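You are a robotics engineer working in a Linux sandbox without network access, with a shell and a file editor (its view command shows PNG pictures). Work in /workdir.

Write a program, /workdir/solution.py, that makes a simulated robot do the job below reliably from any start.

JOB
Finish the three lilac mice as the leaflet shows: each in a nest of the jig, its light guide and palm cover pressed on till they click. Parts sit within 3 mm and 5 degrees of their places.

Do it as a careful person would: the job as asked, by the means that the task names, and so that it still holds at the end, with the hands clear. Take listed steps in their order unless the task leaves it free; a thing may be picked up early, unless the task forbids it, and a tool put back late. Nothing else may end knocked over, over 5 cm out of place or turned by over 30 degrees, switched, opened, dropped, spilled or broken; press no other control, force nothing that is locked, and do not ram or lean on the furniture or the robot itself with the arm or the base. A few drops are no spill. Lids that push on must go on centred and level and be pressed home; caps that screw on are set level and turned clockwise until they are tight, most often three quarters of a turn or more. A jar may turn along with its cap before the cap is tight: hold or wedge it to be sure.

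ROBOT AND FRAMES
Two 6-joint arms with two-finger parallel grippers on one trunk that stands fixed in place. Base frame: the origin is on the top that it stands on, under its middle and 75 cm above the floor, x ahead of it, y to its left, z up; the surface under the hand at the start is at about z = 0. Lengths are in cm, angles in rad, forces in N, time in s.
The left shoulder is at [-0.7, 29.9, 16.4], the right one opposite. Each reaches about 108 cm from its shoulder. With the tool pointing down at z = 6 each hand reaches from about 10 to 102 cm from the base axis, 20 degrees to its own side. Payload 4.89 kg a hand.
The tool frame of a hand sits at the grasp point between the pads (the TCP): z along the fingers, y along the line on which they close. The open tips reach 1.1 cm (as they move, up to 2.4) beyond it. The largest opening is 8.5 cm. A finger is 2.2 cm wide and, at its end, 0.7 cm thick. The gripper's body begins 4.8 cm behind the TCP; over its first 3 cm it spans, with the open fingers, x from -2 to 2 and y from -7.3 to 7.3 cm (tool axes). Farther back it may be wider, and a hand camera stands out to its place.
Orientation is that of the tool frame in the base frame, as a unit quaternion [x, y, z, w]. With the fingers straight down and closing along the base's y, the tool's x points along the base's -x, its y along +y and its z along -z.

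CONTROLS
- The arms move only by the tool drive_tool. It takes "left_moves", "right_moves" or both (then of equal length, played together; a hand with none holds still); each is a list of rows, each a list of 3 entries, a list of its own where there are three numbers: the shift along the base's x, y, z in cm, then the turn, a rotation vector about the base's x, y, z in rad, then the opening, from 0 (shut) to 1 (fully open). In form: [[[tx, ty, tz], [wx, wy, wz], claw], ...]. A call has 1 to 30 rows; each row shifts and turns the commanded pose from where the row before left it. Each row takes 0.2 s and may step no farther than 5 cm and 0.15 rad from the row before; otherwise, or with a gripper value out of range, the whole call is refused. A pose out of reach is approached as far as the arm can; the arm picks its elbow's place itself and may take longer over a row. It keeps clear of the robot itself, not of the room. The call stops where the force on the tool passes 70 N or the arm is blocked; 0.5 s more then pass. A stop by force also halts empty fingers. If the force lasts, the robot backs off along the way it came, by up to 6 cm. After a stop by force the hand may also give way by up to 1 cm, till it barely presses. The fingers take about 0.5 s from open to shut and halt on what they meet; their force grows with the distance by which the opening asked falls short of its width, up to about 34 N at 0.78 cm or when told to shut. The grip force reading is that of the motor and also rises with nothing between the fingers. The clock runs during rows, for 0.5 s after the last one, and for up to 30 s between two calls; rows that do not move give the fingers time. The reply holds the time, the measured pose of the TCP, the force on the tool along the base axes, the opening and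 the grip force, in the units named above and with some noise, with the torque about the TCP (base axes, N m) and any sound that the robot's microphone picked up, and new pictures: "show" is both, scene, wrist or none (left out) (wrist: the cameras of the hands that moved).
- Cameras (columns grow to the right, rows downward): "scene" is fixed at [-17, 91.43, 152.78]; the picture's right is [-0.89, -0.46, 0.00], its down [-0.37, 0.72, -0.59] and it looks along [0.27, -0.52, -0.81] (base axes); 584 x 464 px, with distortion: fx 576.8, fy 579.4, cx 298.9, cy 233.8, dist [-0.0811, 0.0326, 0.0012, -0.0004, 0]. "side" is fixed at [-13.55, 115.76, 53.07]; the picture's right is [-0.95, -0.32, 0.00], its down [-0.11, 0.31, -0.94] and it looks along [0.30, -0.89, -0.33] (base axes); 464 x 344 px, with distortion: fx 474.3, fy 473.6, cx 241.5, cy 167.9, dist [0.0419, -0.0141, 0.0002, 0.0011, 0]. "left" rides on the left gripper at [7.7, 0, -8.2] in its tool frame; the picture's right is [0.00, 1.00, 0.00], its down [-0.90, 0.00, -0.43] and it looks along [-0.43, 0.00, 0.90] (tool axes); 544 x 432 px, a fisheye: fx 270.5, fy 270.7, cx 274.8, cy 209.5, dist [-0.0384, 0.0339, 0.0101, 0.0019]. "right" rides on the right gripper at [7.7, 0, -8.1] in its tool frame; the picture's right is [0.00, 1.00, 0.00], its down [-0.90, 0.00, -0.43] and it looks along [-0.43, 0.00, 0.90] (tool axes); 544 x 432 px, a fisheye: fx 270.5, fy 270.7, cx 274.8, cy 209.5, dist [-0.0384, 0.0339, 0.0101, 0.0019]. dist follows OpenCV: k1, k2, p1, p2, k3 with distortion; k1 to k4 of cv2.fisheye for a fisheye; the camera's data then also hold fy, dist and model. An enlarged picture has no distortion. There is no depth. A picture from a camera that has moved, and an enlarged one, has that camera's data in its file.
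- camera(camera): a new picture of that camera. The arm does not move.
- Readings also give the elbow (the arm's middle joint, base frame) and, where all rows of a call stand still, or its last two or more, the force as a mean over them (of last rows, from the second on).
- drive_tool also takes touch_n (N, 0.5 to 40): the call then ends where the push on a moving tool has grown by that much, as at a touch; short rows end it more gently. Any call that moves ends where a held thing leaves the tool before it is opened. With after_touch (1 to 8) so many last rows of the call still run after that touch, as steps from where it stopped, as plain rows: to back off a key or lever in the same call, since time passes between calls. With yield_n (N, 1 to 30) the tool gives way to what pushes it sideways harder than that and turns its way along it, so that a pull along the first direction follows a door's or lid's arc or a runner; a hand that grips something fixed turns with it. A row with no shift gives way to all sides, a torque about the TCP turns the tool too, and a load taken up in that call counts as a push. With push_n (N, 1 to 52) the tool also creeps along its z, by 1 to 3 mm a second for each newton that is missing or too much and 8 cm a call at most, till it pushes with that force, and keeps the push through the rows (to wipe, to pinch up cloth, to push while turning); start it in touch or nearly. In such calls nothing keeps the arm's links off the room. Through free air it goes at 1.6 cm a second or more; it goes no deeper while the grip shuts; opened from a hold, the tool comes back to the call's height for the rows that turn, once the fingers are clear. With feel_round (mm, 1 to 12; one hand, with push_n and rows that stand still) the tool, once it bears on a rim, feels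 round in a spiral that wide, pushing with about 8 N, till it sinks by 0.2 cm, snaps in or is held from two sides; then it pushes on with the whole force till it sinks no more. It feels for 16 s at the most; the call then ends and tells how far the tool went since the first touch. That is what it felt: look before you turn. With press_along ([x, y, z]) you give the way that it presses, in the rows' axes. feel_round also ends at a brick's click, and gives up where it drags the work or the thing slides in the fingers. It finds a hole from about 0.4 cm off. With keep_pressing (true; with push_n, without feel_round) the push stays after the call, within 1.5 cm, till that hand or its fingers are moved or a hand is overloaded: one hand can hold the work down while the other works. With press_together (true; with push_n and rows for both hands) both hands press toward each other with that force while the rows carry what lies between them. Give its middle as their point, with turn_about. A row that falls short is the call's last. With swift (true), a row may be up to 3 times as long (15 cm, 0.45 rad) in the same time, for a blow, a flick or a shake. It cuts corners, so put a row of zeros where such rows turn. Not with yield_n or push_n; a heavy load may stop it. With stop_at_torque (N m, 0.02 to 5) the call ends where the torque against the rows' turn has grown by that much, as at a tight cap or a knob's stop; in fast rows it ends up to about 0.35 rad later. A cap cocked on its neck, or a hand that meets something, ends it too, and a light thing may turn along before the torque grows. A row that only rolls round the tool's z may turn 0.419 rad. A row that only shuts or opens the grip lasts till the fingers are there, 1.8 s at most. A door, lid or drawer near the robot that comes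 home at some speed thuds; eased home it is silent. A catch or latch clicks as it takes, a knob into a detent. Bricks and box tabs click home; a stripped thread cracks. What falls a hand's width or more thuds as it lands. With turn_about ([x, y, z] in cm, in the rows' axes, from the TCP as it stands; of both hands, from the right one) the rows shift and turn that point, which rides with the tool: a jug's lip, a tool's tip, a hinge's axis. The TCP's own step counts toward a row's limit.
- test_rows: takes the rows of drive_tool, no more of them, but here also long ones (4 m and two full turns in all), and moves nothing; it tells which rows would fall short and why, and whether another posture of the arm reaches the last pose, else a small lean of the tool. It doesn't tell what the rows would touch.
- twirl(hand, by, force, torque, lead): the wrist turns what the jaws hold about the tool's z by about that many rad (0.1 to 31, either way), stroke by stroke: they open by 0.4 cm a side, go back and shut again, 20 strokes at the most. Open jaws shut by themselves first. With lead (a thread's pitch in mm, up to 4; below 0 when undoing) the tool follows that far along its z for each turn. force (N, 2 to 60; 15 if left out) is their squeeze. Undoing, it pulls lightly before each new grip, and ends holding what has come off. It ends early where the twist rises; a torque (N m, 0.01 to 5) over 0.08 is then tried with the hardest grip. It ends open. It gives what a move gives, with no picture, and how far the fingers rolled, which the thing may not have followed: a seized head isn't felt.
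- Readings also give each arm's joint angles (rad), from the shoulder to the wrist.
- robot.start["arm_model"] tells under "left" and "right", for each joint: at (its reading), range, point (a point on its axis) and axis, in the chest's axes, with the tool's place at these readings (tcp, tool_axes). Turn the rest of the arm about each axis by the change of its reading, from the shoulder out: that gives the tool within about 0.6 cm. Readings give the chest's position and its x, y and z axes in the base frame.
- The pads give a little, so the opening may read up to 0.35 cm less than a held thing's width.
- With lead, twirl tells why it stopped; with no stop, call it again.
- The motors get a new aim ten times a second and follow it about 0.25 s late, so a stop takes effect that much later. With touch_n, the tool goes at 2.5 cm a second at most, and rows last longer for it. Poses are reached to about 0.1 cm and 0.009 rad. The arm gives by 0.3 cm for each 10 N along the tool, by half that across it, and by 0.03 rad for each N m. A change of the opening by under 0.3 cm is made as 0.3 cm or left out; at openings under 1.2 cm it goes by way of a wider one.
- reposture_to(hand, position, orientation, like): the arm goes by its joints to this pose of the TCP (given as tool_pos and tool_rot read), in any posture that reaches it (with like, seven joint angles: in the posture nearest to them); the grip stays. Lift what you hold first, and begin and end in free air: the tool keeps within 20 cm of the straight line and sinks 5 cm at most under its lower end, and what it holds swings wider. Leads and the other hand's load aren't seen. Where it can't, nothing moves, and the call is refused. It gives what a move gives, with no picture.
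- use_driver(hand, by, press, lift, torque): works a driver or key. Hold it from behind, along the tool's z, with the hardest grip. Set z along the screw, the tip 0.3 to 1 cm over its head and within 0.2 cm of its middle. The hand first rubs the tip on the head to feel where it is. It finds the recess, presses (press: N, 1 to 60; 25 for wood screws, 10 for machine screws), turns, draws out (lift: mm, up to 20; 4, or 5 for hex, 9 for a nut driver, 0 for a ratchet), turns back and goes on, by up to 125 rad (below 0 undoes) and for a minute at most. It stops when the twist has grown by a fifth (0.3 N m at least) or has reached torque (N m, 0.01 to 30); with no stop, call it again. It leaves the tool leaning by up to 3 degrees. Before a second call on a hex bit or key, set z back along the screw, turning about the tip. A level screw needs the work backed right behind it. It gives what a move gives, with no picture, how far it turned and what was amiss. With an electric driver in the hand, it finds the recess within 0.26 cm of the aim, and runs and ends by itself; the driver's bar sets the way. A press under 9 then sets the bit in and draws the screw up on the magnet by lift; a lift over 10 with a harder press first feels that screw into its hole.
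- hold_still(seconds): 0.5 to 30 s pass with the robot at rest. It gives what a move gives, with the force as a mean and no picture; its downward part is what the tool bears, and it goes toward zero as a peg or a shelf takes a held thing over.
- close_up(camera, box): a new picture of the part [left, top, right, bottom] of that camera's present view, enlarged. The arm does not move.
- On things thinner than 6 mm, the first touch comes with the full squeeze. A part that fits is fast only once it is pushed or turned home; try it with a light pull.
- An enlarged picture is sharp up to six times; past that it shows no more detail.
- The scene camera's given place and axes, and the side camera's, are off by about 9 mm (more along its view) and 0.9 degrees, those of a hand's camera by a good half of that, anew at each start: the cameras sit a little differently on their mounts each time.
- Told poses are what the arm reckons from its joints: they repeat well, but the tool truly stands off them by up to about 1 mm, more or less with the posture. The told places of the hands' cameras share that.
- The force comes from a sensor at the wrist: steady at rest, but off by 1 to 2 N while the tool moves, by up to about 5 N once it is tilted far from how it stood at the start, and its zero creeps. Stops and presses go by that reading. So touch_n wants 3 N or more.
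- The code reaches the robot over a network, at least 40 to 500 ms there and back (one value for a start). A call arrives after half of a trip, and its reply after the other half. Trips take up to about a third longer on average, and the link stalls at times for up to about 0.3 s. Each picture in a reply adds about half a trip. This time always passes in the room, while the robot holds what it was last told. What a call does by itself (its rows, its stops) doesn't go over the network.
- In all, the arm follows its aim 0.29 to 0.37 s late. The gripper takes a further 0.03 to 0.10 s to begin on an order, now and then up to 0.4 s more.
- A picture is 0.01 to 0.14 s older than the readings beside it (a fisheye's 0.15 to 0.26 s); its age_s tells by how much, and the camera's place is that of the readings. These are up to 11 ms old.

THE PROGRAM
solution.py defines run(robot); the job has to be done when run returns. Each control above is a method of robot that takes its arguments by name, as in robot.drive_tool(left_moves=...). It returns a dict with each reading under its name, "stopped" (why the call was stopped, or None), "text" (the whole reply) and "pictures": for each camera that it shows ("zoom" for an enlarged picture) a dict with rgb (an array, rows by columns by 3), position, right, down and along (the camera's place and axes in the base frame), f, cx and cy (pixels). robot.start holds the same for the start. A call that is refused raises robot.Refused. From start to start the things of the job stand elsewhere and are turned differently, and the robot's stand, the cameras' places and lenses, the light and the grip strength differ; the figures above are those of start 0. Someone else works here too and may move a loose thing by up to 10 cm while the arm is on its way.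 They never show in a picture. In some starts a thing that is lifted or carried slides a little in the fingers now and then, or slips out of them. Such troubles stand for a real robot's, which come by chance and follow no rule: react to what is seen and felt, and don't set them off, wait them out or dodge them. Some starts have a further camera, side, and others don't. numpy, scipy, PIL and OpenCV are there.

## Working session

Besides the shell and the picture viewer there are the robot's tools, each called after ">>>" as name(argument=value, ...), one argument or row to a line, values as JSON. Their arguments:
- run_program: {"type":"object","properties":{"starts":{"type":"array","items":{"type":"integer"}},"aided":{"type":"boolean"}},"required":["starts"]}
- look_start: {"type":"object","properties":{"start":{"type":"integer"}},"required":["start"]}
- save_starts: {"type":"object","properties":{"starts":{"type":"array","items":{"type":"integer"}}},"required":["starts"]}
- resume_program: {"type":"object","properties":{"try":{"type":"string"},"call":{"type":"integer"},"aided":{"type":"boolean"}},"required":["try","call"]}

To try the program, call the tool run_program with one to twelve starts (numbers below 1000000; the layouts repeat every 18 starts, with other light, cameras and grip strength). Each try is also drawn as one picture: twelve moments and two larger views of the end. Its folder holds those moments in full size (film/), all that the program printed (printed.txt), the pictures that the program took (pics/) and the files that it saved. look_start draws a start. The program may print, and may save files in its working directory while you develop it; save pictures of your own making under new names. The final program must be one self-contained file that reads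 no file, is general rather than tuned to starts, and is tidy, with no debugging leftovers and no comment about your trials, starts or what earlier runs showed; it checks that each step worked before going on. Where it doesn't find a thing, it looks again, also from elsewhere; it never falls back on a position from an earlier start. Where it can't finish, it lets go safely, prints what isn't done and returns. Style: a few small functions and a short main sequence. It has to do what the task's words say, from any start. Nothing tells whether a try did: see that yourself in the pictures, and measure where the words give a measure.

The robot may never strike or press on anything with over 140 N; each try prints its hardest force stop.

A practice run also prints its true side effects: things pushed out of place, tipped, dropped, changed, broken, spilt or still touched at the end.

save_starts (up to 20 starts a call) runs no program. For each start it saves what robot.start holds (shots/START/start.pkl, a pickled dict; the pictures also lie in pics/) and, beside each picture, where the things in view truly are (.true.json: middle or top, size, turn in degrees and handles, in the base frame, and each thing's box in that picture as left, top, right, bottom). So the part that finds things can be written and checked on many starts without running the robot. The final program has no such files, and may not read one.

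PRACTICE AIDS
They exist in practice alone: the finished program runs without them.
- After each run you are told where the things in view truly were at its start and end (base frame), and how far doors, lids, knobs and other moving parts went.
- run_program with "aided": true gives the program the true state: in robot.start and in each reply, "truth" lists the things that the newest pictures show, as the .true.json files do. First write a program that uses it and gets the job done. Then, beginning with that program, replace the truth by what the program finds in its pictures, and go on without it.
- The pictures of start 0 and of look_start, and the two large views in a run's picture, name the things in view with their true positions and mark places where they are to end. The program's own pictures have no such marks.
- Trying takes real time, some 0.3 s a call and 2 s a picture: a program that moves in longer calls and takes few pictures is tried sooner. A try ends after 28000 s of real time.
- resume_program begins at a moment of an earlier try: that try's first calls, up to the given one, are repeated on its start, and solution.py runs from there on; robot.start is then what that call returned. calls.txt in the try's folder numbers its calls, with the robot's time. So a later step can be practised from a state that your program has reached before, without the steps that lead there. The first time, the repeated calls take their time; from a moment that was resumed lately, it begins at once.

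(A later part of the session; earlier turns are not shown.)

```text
truly, parts that move: left mouse button turns from 0 (shut) to 1 (open) degrees: -0 at the start, -0 to -0 on the way, -0 at the end; scroll wheel turns from 0 (shut) to 360 (open) degrees: -0 at the start, -0.1 to -0 on the way, 0 at the end; yellow thumb button slides from 0 (shut) to 1 (open) mm: -0 at the start, -0 to -0 on the way, -0 at the end; yellow speed button slides from 0 (shut) to 1 (open) mm: -0 at the start, -0 to -0 on the way, -0 at the end; right mouse button turns from 0 (shut) to 1 (open) degrees: -0 at the start, -0 to -0 on the way, -0 at the end; right mouse button turns from 0 (shut) to 1 (open) degrees: -0 at the start, -0 to -0 on the way, -0 at the end; right mouse button turns from 0 (shut) to 1 (open) degrees: -0 at the start, -0 to -0 on the way, -0 at the end; right mouse button turns from 0 (shut) to 1 (open) degrees: -0 at the start, -0 to -0 on the way, -0 at the end
Trying again: the left arm did not arrive: stopped in row 6 (left hand): the held thing left the tool; the commanded pose is now the measured one.
Trying again: the right arm did not arrive: stopped in row 5 (right hand): the held thing left the tool; the commanded pose is now the measured one.
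Trying again: the left arm did not arrive: stopped in row 5 (left hand): the held thing left the tool; the commanded pose is now the measured one.

start 451: the program ran to its end; ended at 715 s after 450 calls; force stops 0; side effects: none; picture: runs/087_start451/film.png
truly, at the start (base frame, cm): bare lilac mouse middle [31.9, 17.0, 1.9], turned -62.0 degrees; bare lilac mouse middle [18.2, 31.6, 1.9], turned 66.0 degrees; bare lilac mouse middle [37.8, 37.4, 1.9], turned 176.0 degrees; pink light guide middle [23.8, -28.8, 1.6], turned -90.0 degrees; lilac palm cover middle [24.6, -37.3, 1.6], turned -87.0 degrees; pink light guide middle [32.0, -28.8, 1.6], turned -90.0 degrees; lilac palm cover middle [31.9, -37.4, 1.6], turned -93.0 degrees; pink light guide middle [40.2, -28.8, 1.6], turned -90.0 degrees; lilac palm cover middle [39.4, -38.0, 1.6], turned -83.0 degrees; leaflet middle [58.0, -9.9, 13.3], turned -82.0 degrees; yellow thumb button middle [32.3, 13.7, 2.2], slid to -0.0 (shut 0.0, open 0.1); yellow speed button middle [31.1, 16.5, 3.4], slid to -0.0 (shut 0.0, open 0.1); left mouse button middle [30.4, 14.1, 2.7], turned to -0.0 degrees (shut 0.0, open 1.0); scroll wheel middle [28.9, 15.3, 2.4], turned to -0.0 degrees (shut 0.0, open 360.0); brass weight middle [38.0, -75.0, 0.8], turned -90.0 degrees; right mouse button middle [28.7, 17.3, 2.7], turned to -0.0 degrees (shut 0.0, open 1.0)
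truly, at the end (base frame, cm): bare lilac mouse middle [32.6, -14.8, 2.9], turned -90.0 degrees; bare lilac mouse middle [32.7, 5.0, 2.9], turned -91.0 degrees; bare lilac mouse middle [32.7, -5.1, 2.9], turned -90.0 degrees; pink light guide middle [33.7, 5.0, 3.8], turned -91.0 degrees; lilac palm cover middle [36.5, 4.9, 3.4], turned -89.0 degrees; pink light guide middle [33.8, -5.1, 3.8], turned -90.0 degrees; lilac palm cover middle [36.6, -5.1, 3.4], turned -90.0 degrees; pink light guide middle [33.7, -14.8, 3.8], turned -89.0 degrees; lilac palm cover middle [36.5, -14.8, 3.4], turned -89.0 degrees; yellow speed button middle [31.7, 5.0, 4.4], slid to -0.0 (shut 0.0, open 0.1); left mouse button middle [30.0, 3.2, 3.7], turned to -0.0 degrees (shut 0.0, open 1.0); right mouse button middle [30.0, 6.8, 3.7], turned to -0.0 degrees (shut 0.0, open 1.0); yellow thumb button middle [31.4, 1.9, 3.2], slid to -0.0 (shut 0.0, open 0.1); yellow speed button middle [31.8, -5.1, 4.4], slid to -0.0 (shut 0.0, open 0.1); scroll wheel middle [29.2, 5.0, 3.4], turned to -0.0 degrees (shut 0.0, open 360.0); right mouse button middle [30.1, -3.3, 3.7], turned to -0.0 degrees (shut 0.0, open 1.0)
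truly, parts that move: yellow thumb button slides from 0 (shut) to 1 (open) mm: -0 at the start, -0 to -0 on the way, -0 at the end; yellow speed button slides from 0 (shut) to 1 (open) mm: -0 at the start, -0 to -0 on the way, -0 at the end; left mouse button turns from 0 (shut) to 1 (open) degrees: -0 at the start, -0 to -0 on the way, -0 at the end; scroll wheel turns from 0 (shut) to 360 (open) degrees: -0 at the start, -0 to -0 on the way, -0 at the end; right mouse button turns from 0 (shut) to 1 (open) degrees: -0 at the start, -0 to -0 on the way, -0 at the end; left mouse button turns from 0 (shut) to 1 (open) degrees: -0 at the start, -0 to -0 on the way, -0 at the end; left mouse button turns from 0 (shut) to 1 (open) degrees: -0 at the start, -0 to -0 on the way, -0 at the end; right mouse button turns from 0 (shut) to 1 (open) degrees: -0 at the start, -0 to -0 on the way, -0 at the end

start 452: the program ran to its end; ended at 699 s after 449 calls; force stops 1, the hardest at 70 N; side effects: none; picture: runs/087_start452/film.png
truly, at the start (base frame, cm): bare lilac mouse middle [13.8, 1.0, 1.9], turned -28.0 degrees; bare lilac mouse middle [30.1, 35.3, 1.9], turned -69.0 degrees; bare lilac mouse middle [49.9, 48.2, 1.9], turned 154.0 degrees; pink light guide middle [28.8, -23.8, 1.6], turned -90.0 degrees; lilac palm cover middle [29.3, -33.8, 1.6], turned -95.0 degrees; pink light guide middle [37.0, -23.8, 1.6], turned -90.0 degrees; lilac palm cover middle [36.9, -34.3, 1.6], turned -87.0 degrees; pink light guide middle [45.2, -23.8, 1.6], turned -90.0 degrees; lilac palm cover middle [45.9, -33.3, 1.6], turned -92.0 degrees; leaflet middle [65.5, -10.6, 13.3], turned -96.0 degrees
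truly, at the end (base frame, cm): bare lilac mouse middle [37.7, -0.1, 2.9], turned -89.0 degrees; bare lilac mouse middle [37.6, -10.0, 2.9], turned -90.0 degrees; bare lilac mouse middle [37.6, 9.8, 2.9], turned -90.0 degrees; pink light guide middle [38.6, 9.8, 3.8], turned -91.0 degrees; lilac palm cover middle [41.4, 9.8, 3.4], turned -90.0 degrees; pink light guide middle [38.7, 0.0, 3.8], turned -88.0 degrees; lilac palm cover middle [41.5, 0.0, 3.4], turned -88.0 degrees; pink light guide middle [38.7, -10.0, 3.8], turned -91.0 degrees; lilac palm cover middle [41.5, -10.0, 3.4], turned -89.0 degrees; yellow speed button middle [36.6, 9.8, 4.4], slid to -0.0 (shut 0.0, open 0.1); right mouse button middle [34.9, 11.7, 3.7], turned to -0.0 degrees (shut 0.0, open 1.0); left mouse button middle [34.9, 8.0, 3.7], turned to -0.0 degrees (shut 0.0, open 1.0); yellow speed button middle [36.7, -0.1, 4.4], slid to -0.0 (shut 0.0, open 0.1); yellow thumb button middle [36.3, 6.8, 3.2], slid to -0.0 (shut 0.0, open 0.1); scroll wheel middle [34.1, 9.9, 3.4], turned to -0.0 degrees (shut 0.0, open 360.0); right mouse button middle [35.0, 1.7, 3.7], turned to -0.0 degrees (shut 0.0, open 1.0)
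truly, parts that move: yellow speed button slides from 0 (shut) to 1 (open) mm: -0 at the start, -0 to -0 on the way, -0 at the end; left mouse button turns from 0 (shut) to 1 (open) degrees: -0 at the start, -0 to -0 on the way, -0 at the end; right mouse button turns from 0 (shut) to 1 (open) degrees: -0 at the start, -0 to -0 on the way, -0 at the end; scroll wheel turns from 0 (shut) to 360 (open) degrees: -0 at the start, -0 to -0 on the way, -0 at the end; yellow thumb button slides from 0 (shut) to 1 (open) mm: -0 at the start, -0 to -0 on the way, -0 at the end; right mouse button turns from 0 (shut) to 1 (open) degrees: -0 at the start, -0 to -0 on the way, -0 at the end; left mouse button turns from 0 (shut) to 1 (open) degrees: -0 at the start, -0 to -0 on the way, -0 at the end; right mouse button turns from 0 (shut) to 1 (open) degrees: -0 at the start, -0 to -0 on the way, -0 at the end

start 453: the program ran to its end; ended at 1041 s after 607 calls; force stops 0; side effects: none; picture: runs/087_start453/film.png
truly, at the start (base frame, cm): bare lilac mouse middle [21.3, 15.8, 1.9], turned -54.0 degrees; bare lilac mouse middle [24.5, 29.6, 1.9], turned -86.0 degrees; bare lilac mouse middle [44.5, 42.3, 1.9], turned -91.0 degrees; pink light guide middle [23.8, -28.8, 1.6], turned -90.0 degrees; lilac palm cover middle [23.7, -39.3, 1.6], turned -95.0 degrees; pink light guide middle [32.0, -28.8, 1.6], turned -90.0 degrees; lilac palm cover middle [32.1, -39.0, 1.6], turned -92.0 degrees; pink light guide middle [40.2, -28.8, 1.6], turned -90.0 degrees; lilac palm cover middle [40.5, -38.1, 1.6], turned -76.0 degrees; leaflet middle [55.9, 6.8, 13.3], turned -90.0 degrees; brass weight middle [38.0, -75.0, 0.8], turned -90.0 degrees
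truly, at the end (base frame, cm): bare lilac mouse middle [32.7, -5.1, 2.9], turned -90.0 degrees; bare lilac mouse middle [32.6, -15.0, 2.9], turned -90.0 degrees; bare lilac mouse middle [32.7, 4.9, 2.9], turned -88.0 degrees; pink light guide middle [33.8, 5.0, 3.8], turned 92.0 degrees; lilac palm cover middle [36.6, 5.1, 3.4], turned -87.0 degrees; pink light guide middle [33.8, -5.1, 3.8], turned -90.0 degrees; lilac palm cover middle [36.6, -5.1, 3.4], turned -90.0 degrees; pink light guide middle [33.7, -15.0, 3.8], turned -90.0 degrees; lilac palm cover middle [36.5, -15.0, 3.4], turned -91.0 degrees; yellow speed button middle [31.7, 4.9, 4.4], slid to -0.0 (shut 0.0, open 0.1); right mouse button middle [30.0, 6.7, 3.7], turned to -0.0 degrees (shut 0.0, open 1.0); left mouse button middle [30.1, 3.0, 3.7], turned to -0.0 degrees (shut 0.0, open 1.0); yellow thumb button middle [31.6, 1.8, 3.2], slid to -0.0 (shut 0.0, open 0.1); scroll wheel middle [29.2, 4.8, 3.4], turned to 0.0 degrees (shut 0.0, open 360.0); yellow speed button middle [31.8, -5.1, 4.4], slid to -0.0 (shut 0.0, open 0.1); leaflet middle [55.9, 6.8, 13.3], turned -90.0 degrees
truly, parts that move: yellow speed button slides from 0 (shut) to 1 (open) mm: -0 at the start, -0 to 0.4 on the way, -0 at the end; left mouse button turns from 0 (shut) to 1 (open) degrees: -0 at the start, -0 to -0 on the way, -0 at the end; right mouse button turns from 0 (shut) to 1 (open) degrees: -0 at the start, -0 to -0 on the way, -0 at the end; scroll wheel turns from 0 (shut) to 360 (open) degrees: -0 at the start, -1.2 to -0 on the way, 0 at the end; yellow thumb button slides from 0 (shut) to 1 (open) mm: -0 at the start, -0 to -0 on the way, -0 at the end; right mouse button turns from 0 (shut) to 1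 (open) degrees: -0 at the start, -0 to -0 on the way, -0 at the end; right mouse button turns from 0 (shut) to 1 (open) degrees: -0 at the start, -0 to -0 on the way, -0 at the end; left mouse button turns from 0 (shut) to 1 (open) degrees: -0 at the start, -0 to -0 on the way, -0 at the end
Trying again: the left arm did not arrive: stopped in row 7 (left hand): the held thing left the tool; the commanded pose is now the measured one.
Trying again: the left arm did not arrive: stopped in row 11 (left hand): the held thing left the tool; the commanded pose is now the measured one.
Trying again: the left arm did not arrive: stopped in row 17 (left hand): the held thing left the tool; the commanded pose is now the measured one.
Trying again: the fallen light guide was not gripped.
Trying again: the light guide has to be set down first.

start 454: the program ran to its end; ended at 746 s after 442 calls; force stops 0; side effects: none; picture: runs/087_start454/film.png
truly, at the start (base frame, cm): bare lilac mouse middle [30.3, 33.0, 1.9], turned -107.0 degrees; bare lilac mouse middle [13.9, 3.5, 1.9], turned 29.0 degrees; bare lilac mouse middle [38.4, 47.7, 1.9], turned -143.0 degrees; pink light guide middle [28.8, -23.8, 1.6], turned -90.0 degrees; lilac palm cover middle [28.7, -34.3, 1.6], turned -95.0 degrees; pink light guide middle [37.0, -23.8, 1.6], turned -90.0 degrees; lilac palm cover middle [36.8, -34.5, 1.6], turned -89.0 degrees; pink light guide middle [45.2, -23.8, 1.6], turned -90.0 degrees; lilac palm cover middle [44.5, -33.2, 1.6], turned -87.0 degrees; leaflet middle [65.6, 0.2, 13.3], turned -88.0 degrees; yellow speed button middle [29.4, 33.2, 3.4], slid to -0.0 (shut 0.0, open 0.1); yellow thumb button middle [28.2, 30.4, 2.2],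 slid to -0.0 (shut 0.0, open 0.1); left mouse button middle [27.2, 32.0, 2.7], turned to -0.0 degrees (shut 0.0, open 1.0); right mouse button middle [28.3, 35.5, 2.7], turned to -0.0 degrees (shut 0.0, open 1.0); scroll wheel middle [27.0, 34.0, 2.4], turned to -0.0 degrees (shut 0.0, open 360.0); yellow speed button middle [37.8, 48.5, 3.4], slid to -0.0 (shut 0.0, open 0.1)
truly, at the end (base frame, cm): bare lilac mouse middle [37.7, -10.1, 2.9], turned -90.0 degrees; bare lilac mouse middle [37.6, 10.1, 2.9], turned -90.0 degrees; bare lilac mouse middle [37.6, 0.0, 2.9], turned -90.0 degrees; pink light guide middle [38.7, 10.1, 3.8], turned -90.0 degrees; lilac palm cover middle [41.5, 10.1, 3.4], turned -90.0 degrees; pink light guide middle [38.6, 0.0, 3.8], turned -90.0 degrees; lilac palm cover middle [41.4, 0.0, 3.4], turned -91.0 degrees; pink light guide middle [38.8, -10.1, 3.8], turned -91.0 degrees; lilac palm cover middle [41.6, -10.1, 3.4], turned -92.0 degrees; yellow speed button middle [36.6, 10.1, 4.4], slid to -0.0 (shut 0.0, open 0.1); right mouse button middle [35.0, 11.9, 3.7], turned to -0.0 degrees (shut 0.0, open 1.0); left mouse button middle [34.9, 8.3, 3.7], turned to -0.0 degrees (shut 0.0, open 1.0); yellow thumb button middle [36.3, 7.0, 3.2], slid to -0.0 (shut 0.0, open 0.1); scroll wheel middle [34.2, 10.1, 3.4], turned to -0.0 degrees (shut 0.0, open 360.0); yellow speed button middle [36.6, 0.0, 4.4], slid to -0.0 (shut 0.0, open 0.1); right mouse button middle [34.9, 1.8, 3.7], turned to -0.0 degrees (shut 0.0, open 1.0)
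truly, parts that move: yellow speed button slides from 0 (shut) to 1 (open) mm: -0 at the start, -0 to -0 on the way, -0 at the end; yellow thumb button slides from 0 (shut) to 1 (open) mm: -0 at the start, -0 to -0 on the way, -0 at the end; left mouse button turns from 0 (shut) to 1 (open) degrees: -0 at the start, -0 to -0 on the way, -0 at the end; right mouse button turns from 0 (shut) to 1 (open) degrees: -0 at the start, -0 to -0 on the way, -0 at the end; scroll wheel turns from 0 (shut) to 360 (open) degrees: -0 at the start, -0 to -0 on the way, -0 at the end; right mouse button turns from 0 (shut) to 1 (open) degrees: -0 at the start, -0 to -0 on the way, -0 at the end; right mouse button turns from 0 (shut) to 1 (open) degrees: -0 at the start, -0 to -0 on the way, -0 at the end; left mouse button turns from 0 (shut) to 1 (open) degrees: -0 at the start, -0 to -0 on the way, -0 at the end

start 455: the program ran to its end; ended at 866 s after 431 calls; force stops 0; side effects: none; picture: runs/087_start455/film.png
truly, at the start (base frame, cm): bare lilac mouse middle [23.6, 20.2, 1.9], turned 101.0 degrees; bare lilac mouse middle [48.1, 22.2, 1.9], turned -77.0 degrees; bare lilac mouse middle [29.8, 38.5, 1.9], turned -84.0 degrees; pink light guide middle [23.8, -23.8, 1.6], turned -90.0 degrees; lilac palm cover middle [22.5, -34.0, 1.6], turned -95.0 degrees; pink light guide middle [32.0, -23.8, 1.6], turned -90.0 degrees; lilac palm cover middle [32.5, -33.3, 1.6], turned -87.0 degrees; pink light guide middle [40.2, -23.8, 1.6], turned -90.0 degrees; lilac palm cover middle [40.7, -34.1, 1.6], turned -83.0 degrees; yellow speed button middle [47.1, 22.0, 3.4], slid to -0.0 (shut 0.0, open 0.1); leaflet middle [59.1, -6.7, 13.3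], turned -95.0 degrees; yellow thumb button middle [47.5, 18.9, 2.2], slid to -0.0 (shut 0.0, open 0.1); left mouse button middle [45.9, 19.8, 2.7], turned to -0.0 degrees (shut 0.0, open 1.0); scroll wheel middle [44.7, 21.4, 2.4], turned to -0.0 degrees (shut 0.0, open 360.0); right mouse button middle [45.1, 23.4, 2.7], turned to -0.0 degrees (shut 0.0, open 1.0); right mouse button middle [26.5, 18.9, 2.7], turned to -0.0 degrees (shut 0.0, open 1.0)
truly, at the end (base frame, cm): bare lilac mouse middle [32.6, 10.0, 2.9], turned -90.0 degrees; bare lilac mouse middle [32.7, -0.1, 2.9], turned -90.0 degrees; bare lilac mouse middle [32.6, -10.1, 2.9], turned -89.0 degrees; pink light guide middle [33.7, 10.0, 3.8], turned -90.0 degrees; lilac palm cover middle [36.5, 9.9, 3.4], turned -90.0 degrees; pink light guide middle [33.8, -0.1, 3.8], turned -90.0 degrees; lilac palm cover middle [36.6, -0.1, 3.4], turned -90.0 degrees; pink light guide middle [33.7, -10.1, 3.8], turned -89.0 degrees; lilac palm cover middle [36.5, -10.0, 3.4], turned -88.0 degrees; yellow speed button middle [31.7, 10.0, 4.4], slid to -0.0 (shut 0.0, open 0.1); left mouse button middle [30.0, 8.2, 3.7], turned to -0.0 degrees (shut 0.0, open 1.0); right mouse button middle [30.0, 11.8, 3.7], turned to -0.0 degrees (shut 0.0, open 1.0); yellow thumb button middle [31.3, 6.9, 3.2], slid to -0.0 (shut 0.0, open 0.1); yellow speed button middle [31.7, -0.1, 4.4], slid to -0.0 (shut 0.0, open 0.1); scroll wheel middle [29.2, 10.0, 3.4], turned to -0.0 degrees (shut 0.0, open 360.0); right mouse button middle [30.0, 1.8, 3.7], turned to -0.0 degrees (shut 0.0, open 1.0)
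truly, parts that move: yellow speed button slides from 0 (shut) to 1 (open) mm: -0 at the start, -0 to -0 on the way, -0 at the end; yellow thumb button slides from 0 (shut) to 1 (open) mm: -0 at the start, -0 to -0 on the way, -0 at the end; left mouse button turns from 0 (shut) to 1 (open) degrees: -0 at the start, -0 to -0 on the way, -0 at the end; scroll wheel turns from 0 (shut) to 360 (open) degrees: -0 at the start, -0 to -0 on the way, -0 at the end; right mouse button turns from 0 (shut) to 1 (open) degrees: -0 at the start, -0 to -0 on the way, -0 at the end; right mouse button turns from 0 (shut) to 1 (open) degrees: -0 at the start, -0 to -0 on the way, -0 at the end; right mouse button turns from 0 (shut) to 1 (open) degrees: -0 at the start, -0 to -0 on the way, -0 at the end; right mouse button turns from 0 (shut) to 1 (open) degrees: -0 at the start, -0 to -0 on the way, -0 at the end
```

View /workdir/runs/087_start453/film.png

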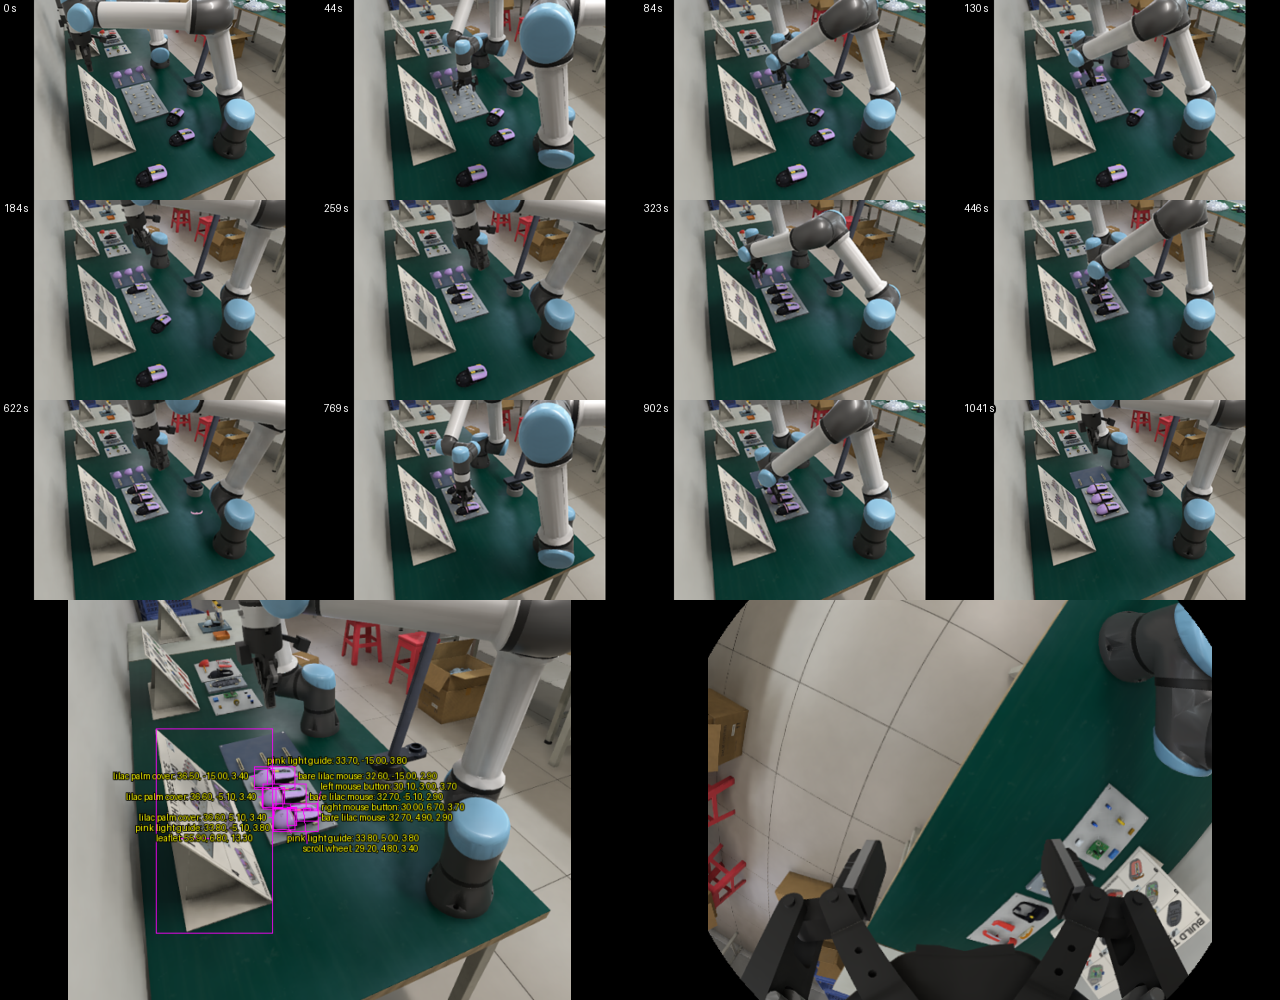

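```bash
cd /workdir; cmp solution.py runs/087_start455/solution.py && echo "solution.py is the file that ran"; grep -c "Stopped" runs/087_start4*/printed.txt
```

```text
solution.py is the file that ran
runs/087_start444/printed.txt:0
runs/087_start445/printed.txt:0
runs/087_start446/printed.txt:0
runs/087_start447/printed.txt:0
runs/087_start448/printed.txt:0
runs/087_start449/printed.txt:0
runs/087_start450/printed.txt:0
runs/087_start451/printed.txt:0
runs/087_start452/printed.txt:0
runs/087_start453/printed.txt:0
runs/087_start454/printed.txt:0
runs/087_start455/printed.txt:0
```

```bash
cd /workdir && cmp solution.py keep/main_086.py && echo identical && python3 -m py_compile solution.py && echo compiles && wc -l solution.py && grep -nE "open\(|pickle|np\.load|imread|imwrite|truth" solution.py; echo "grep done"
```

```text
identical
compiles
1147 solution.py
grep done
```

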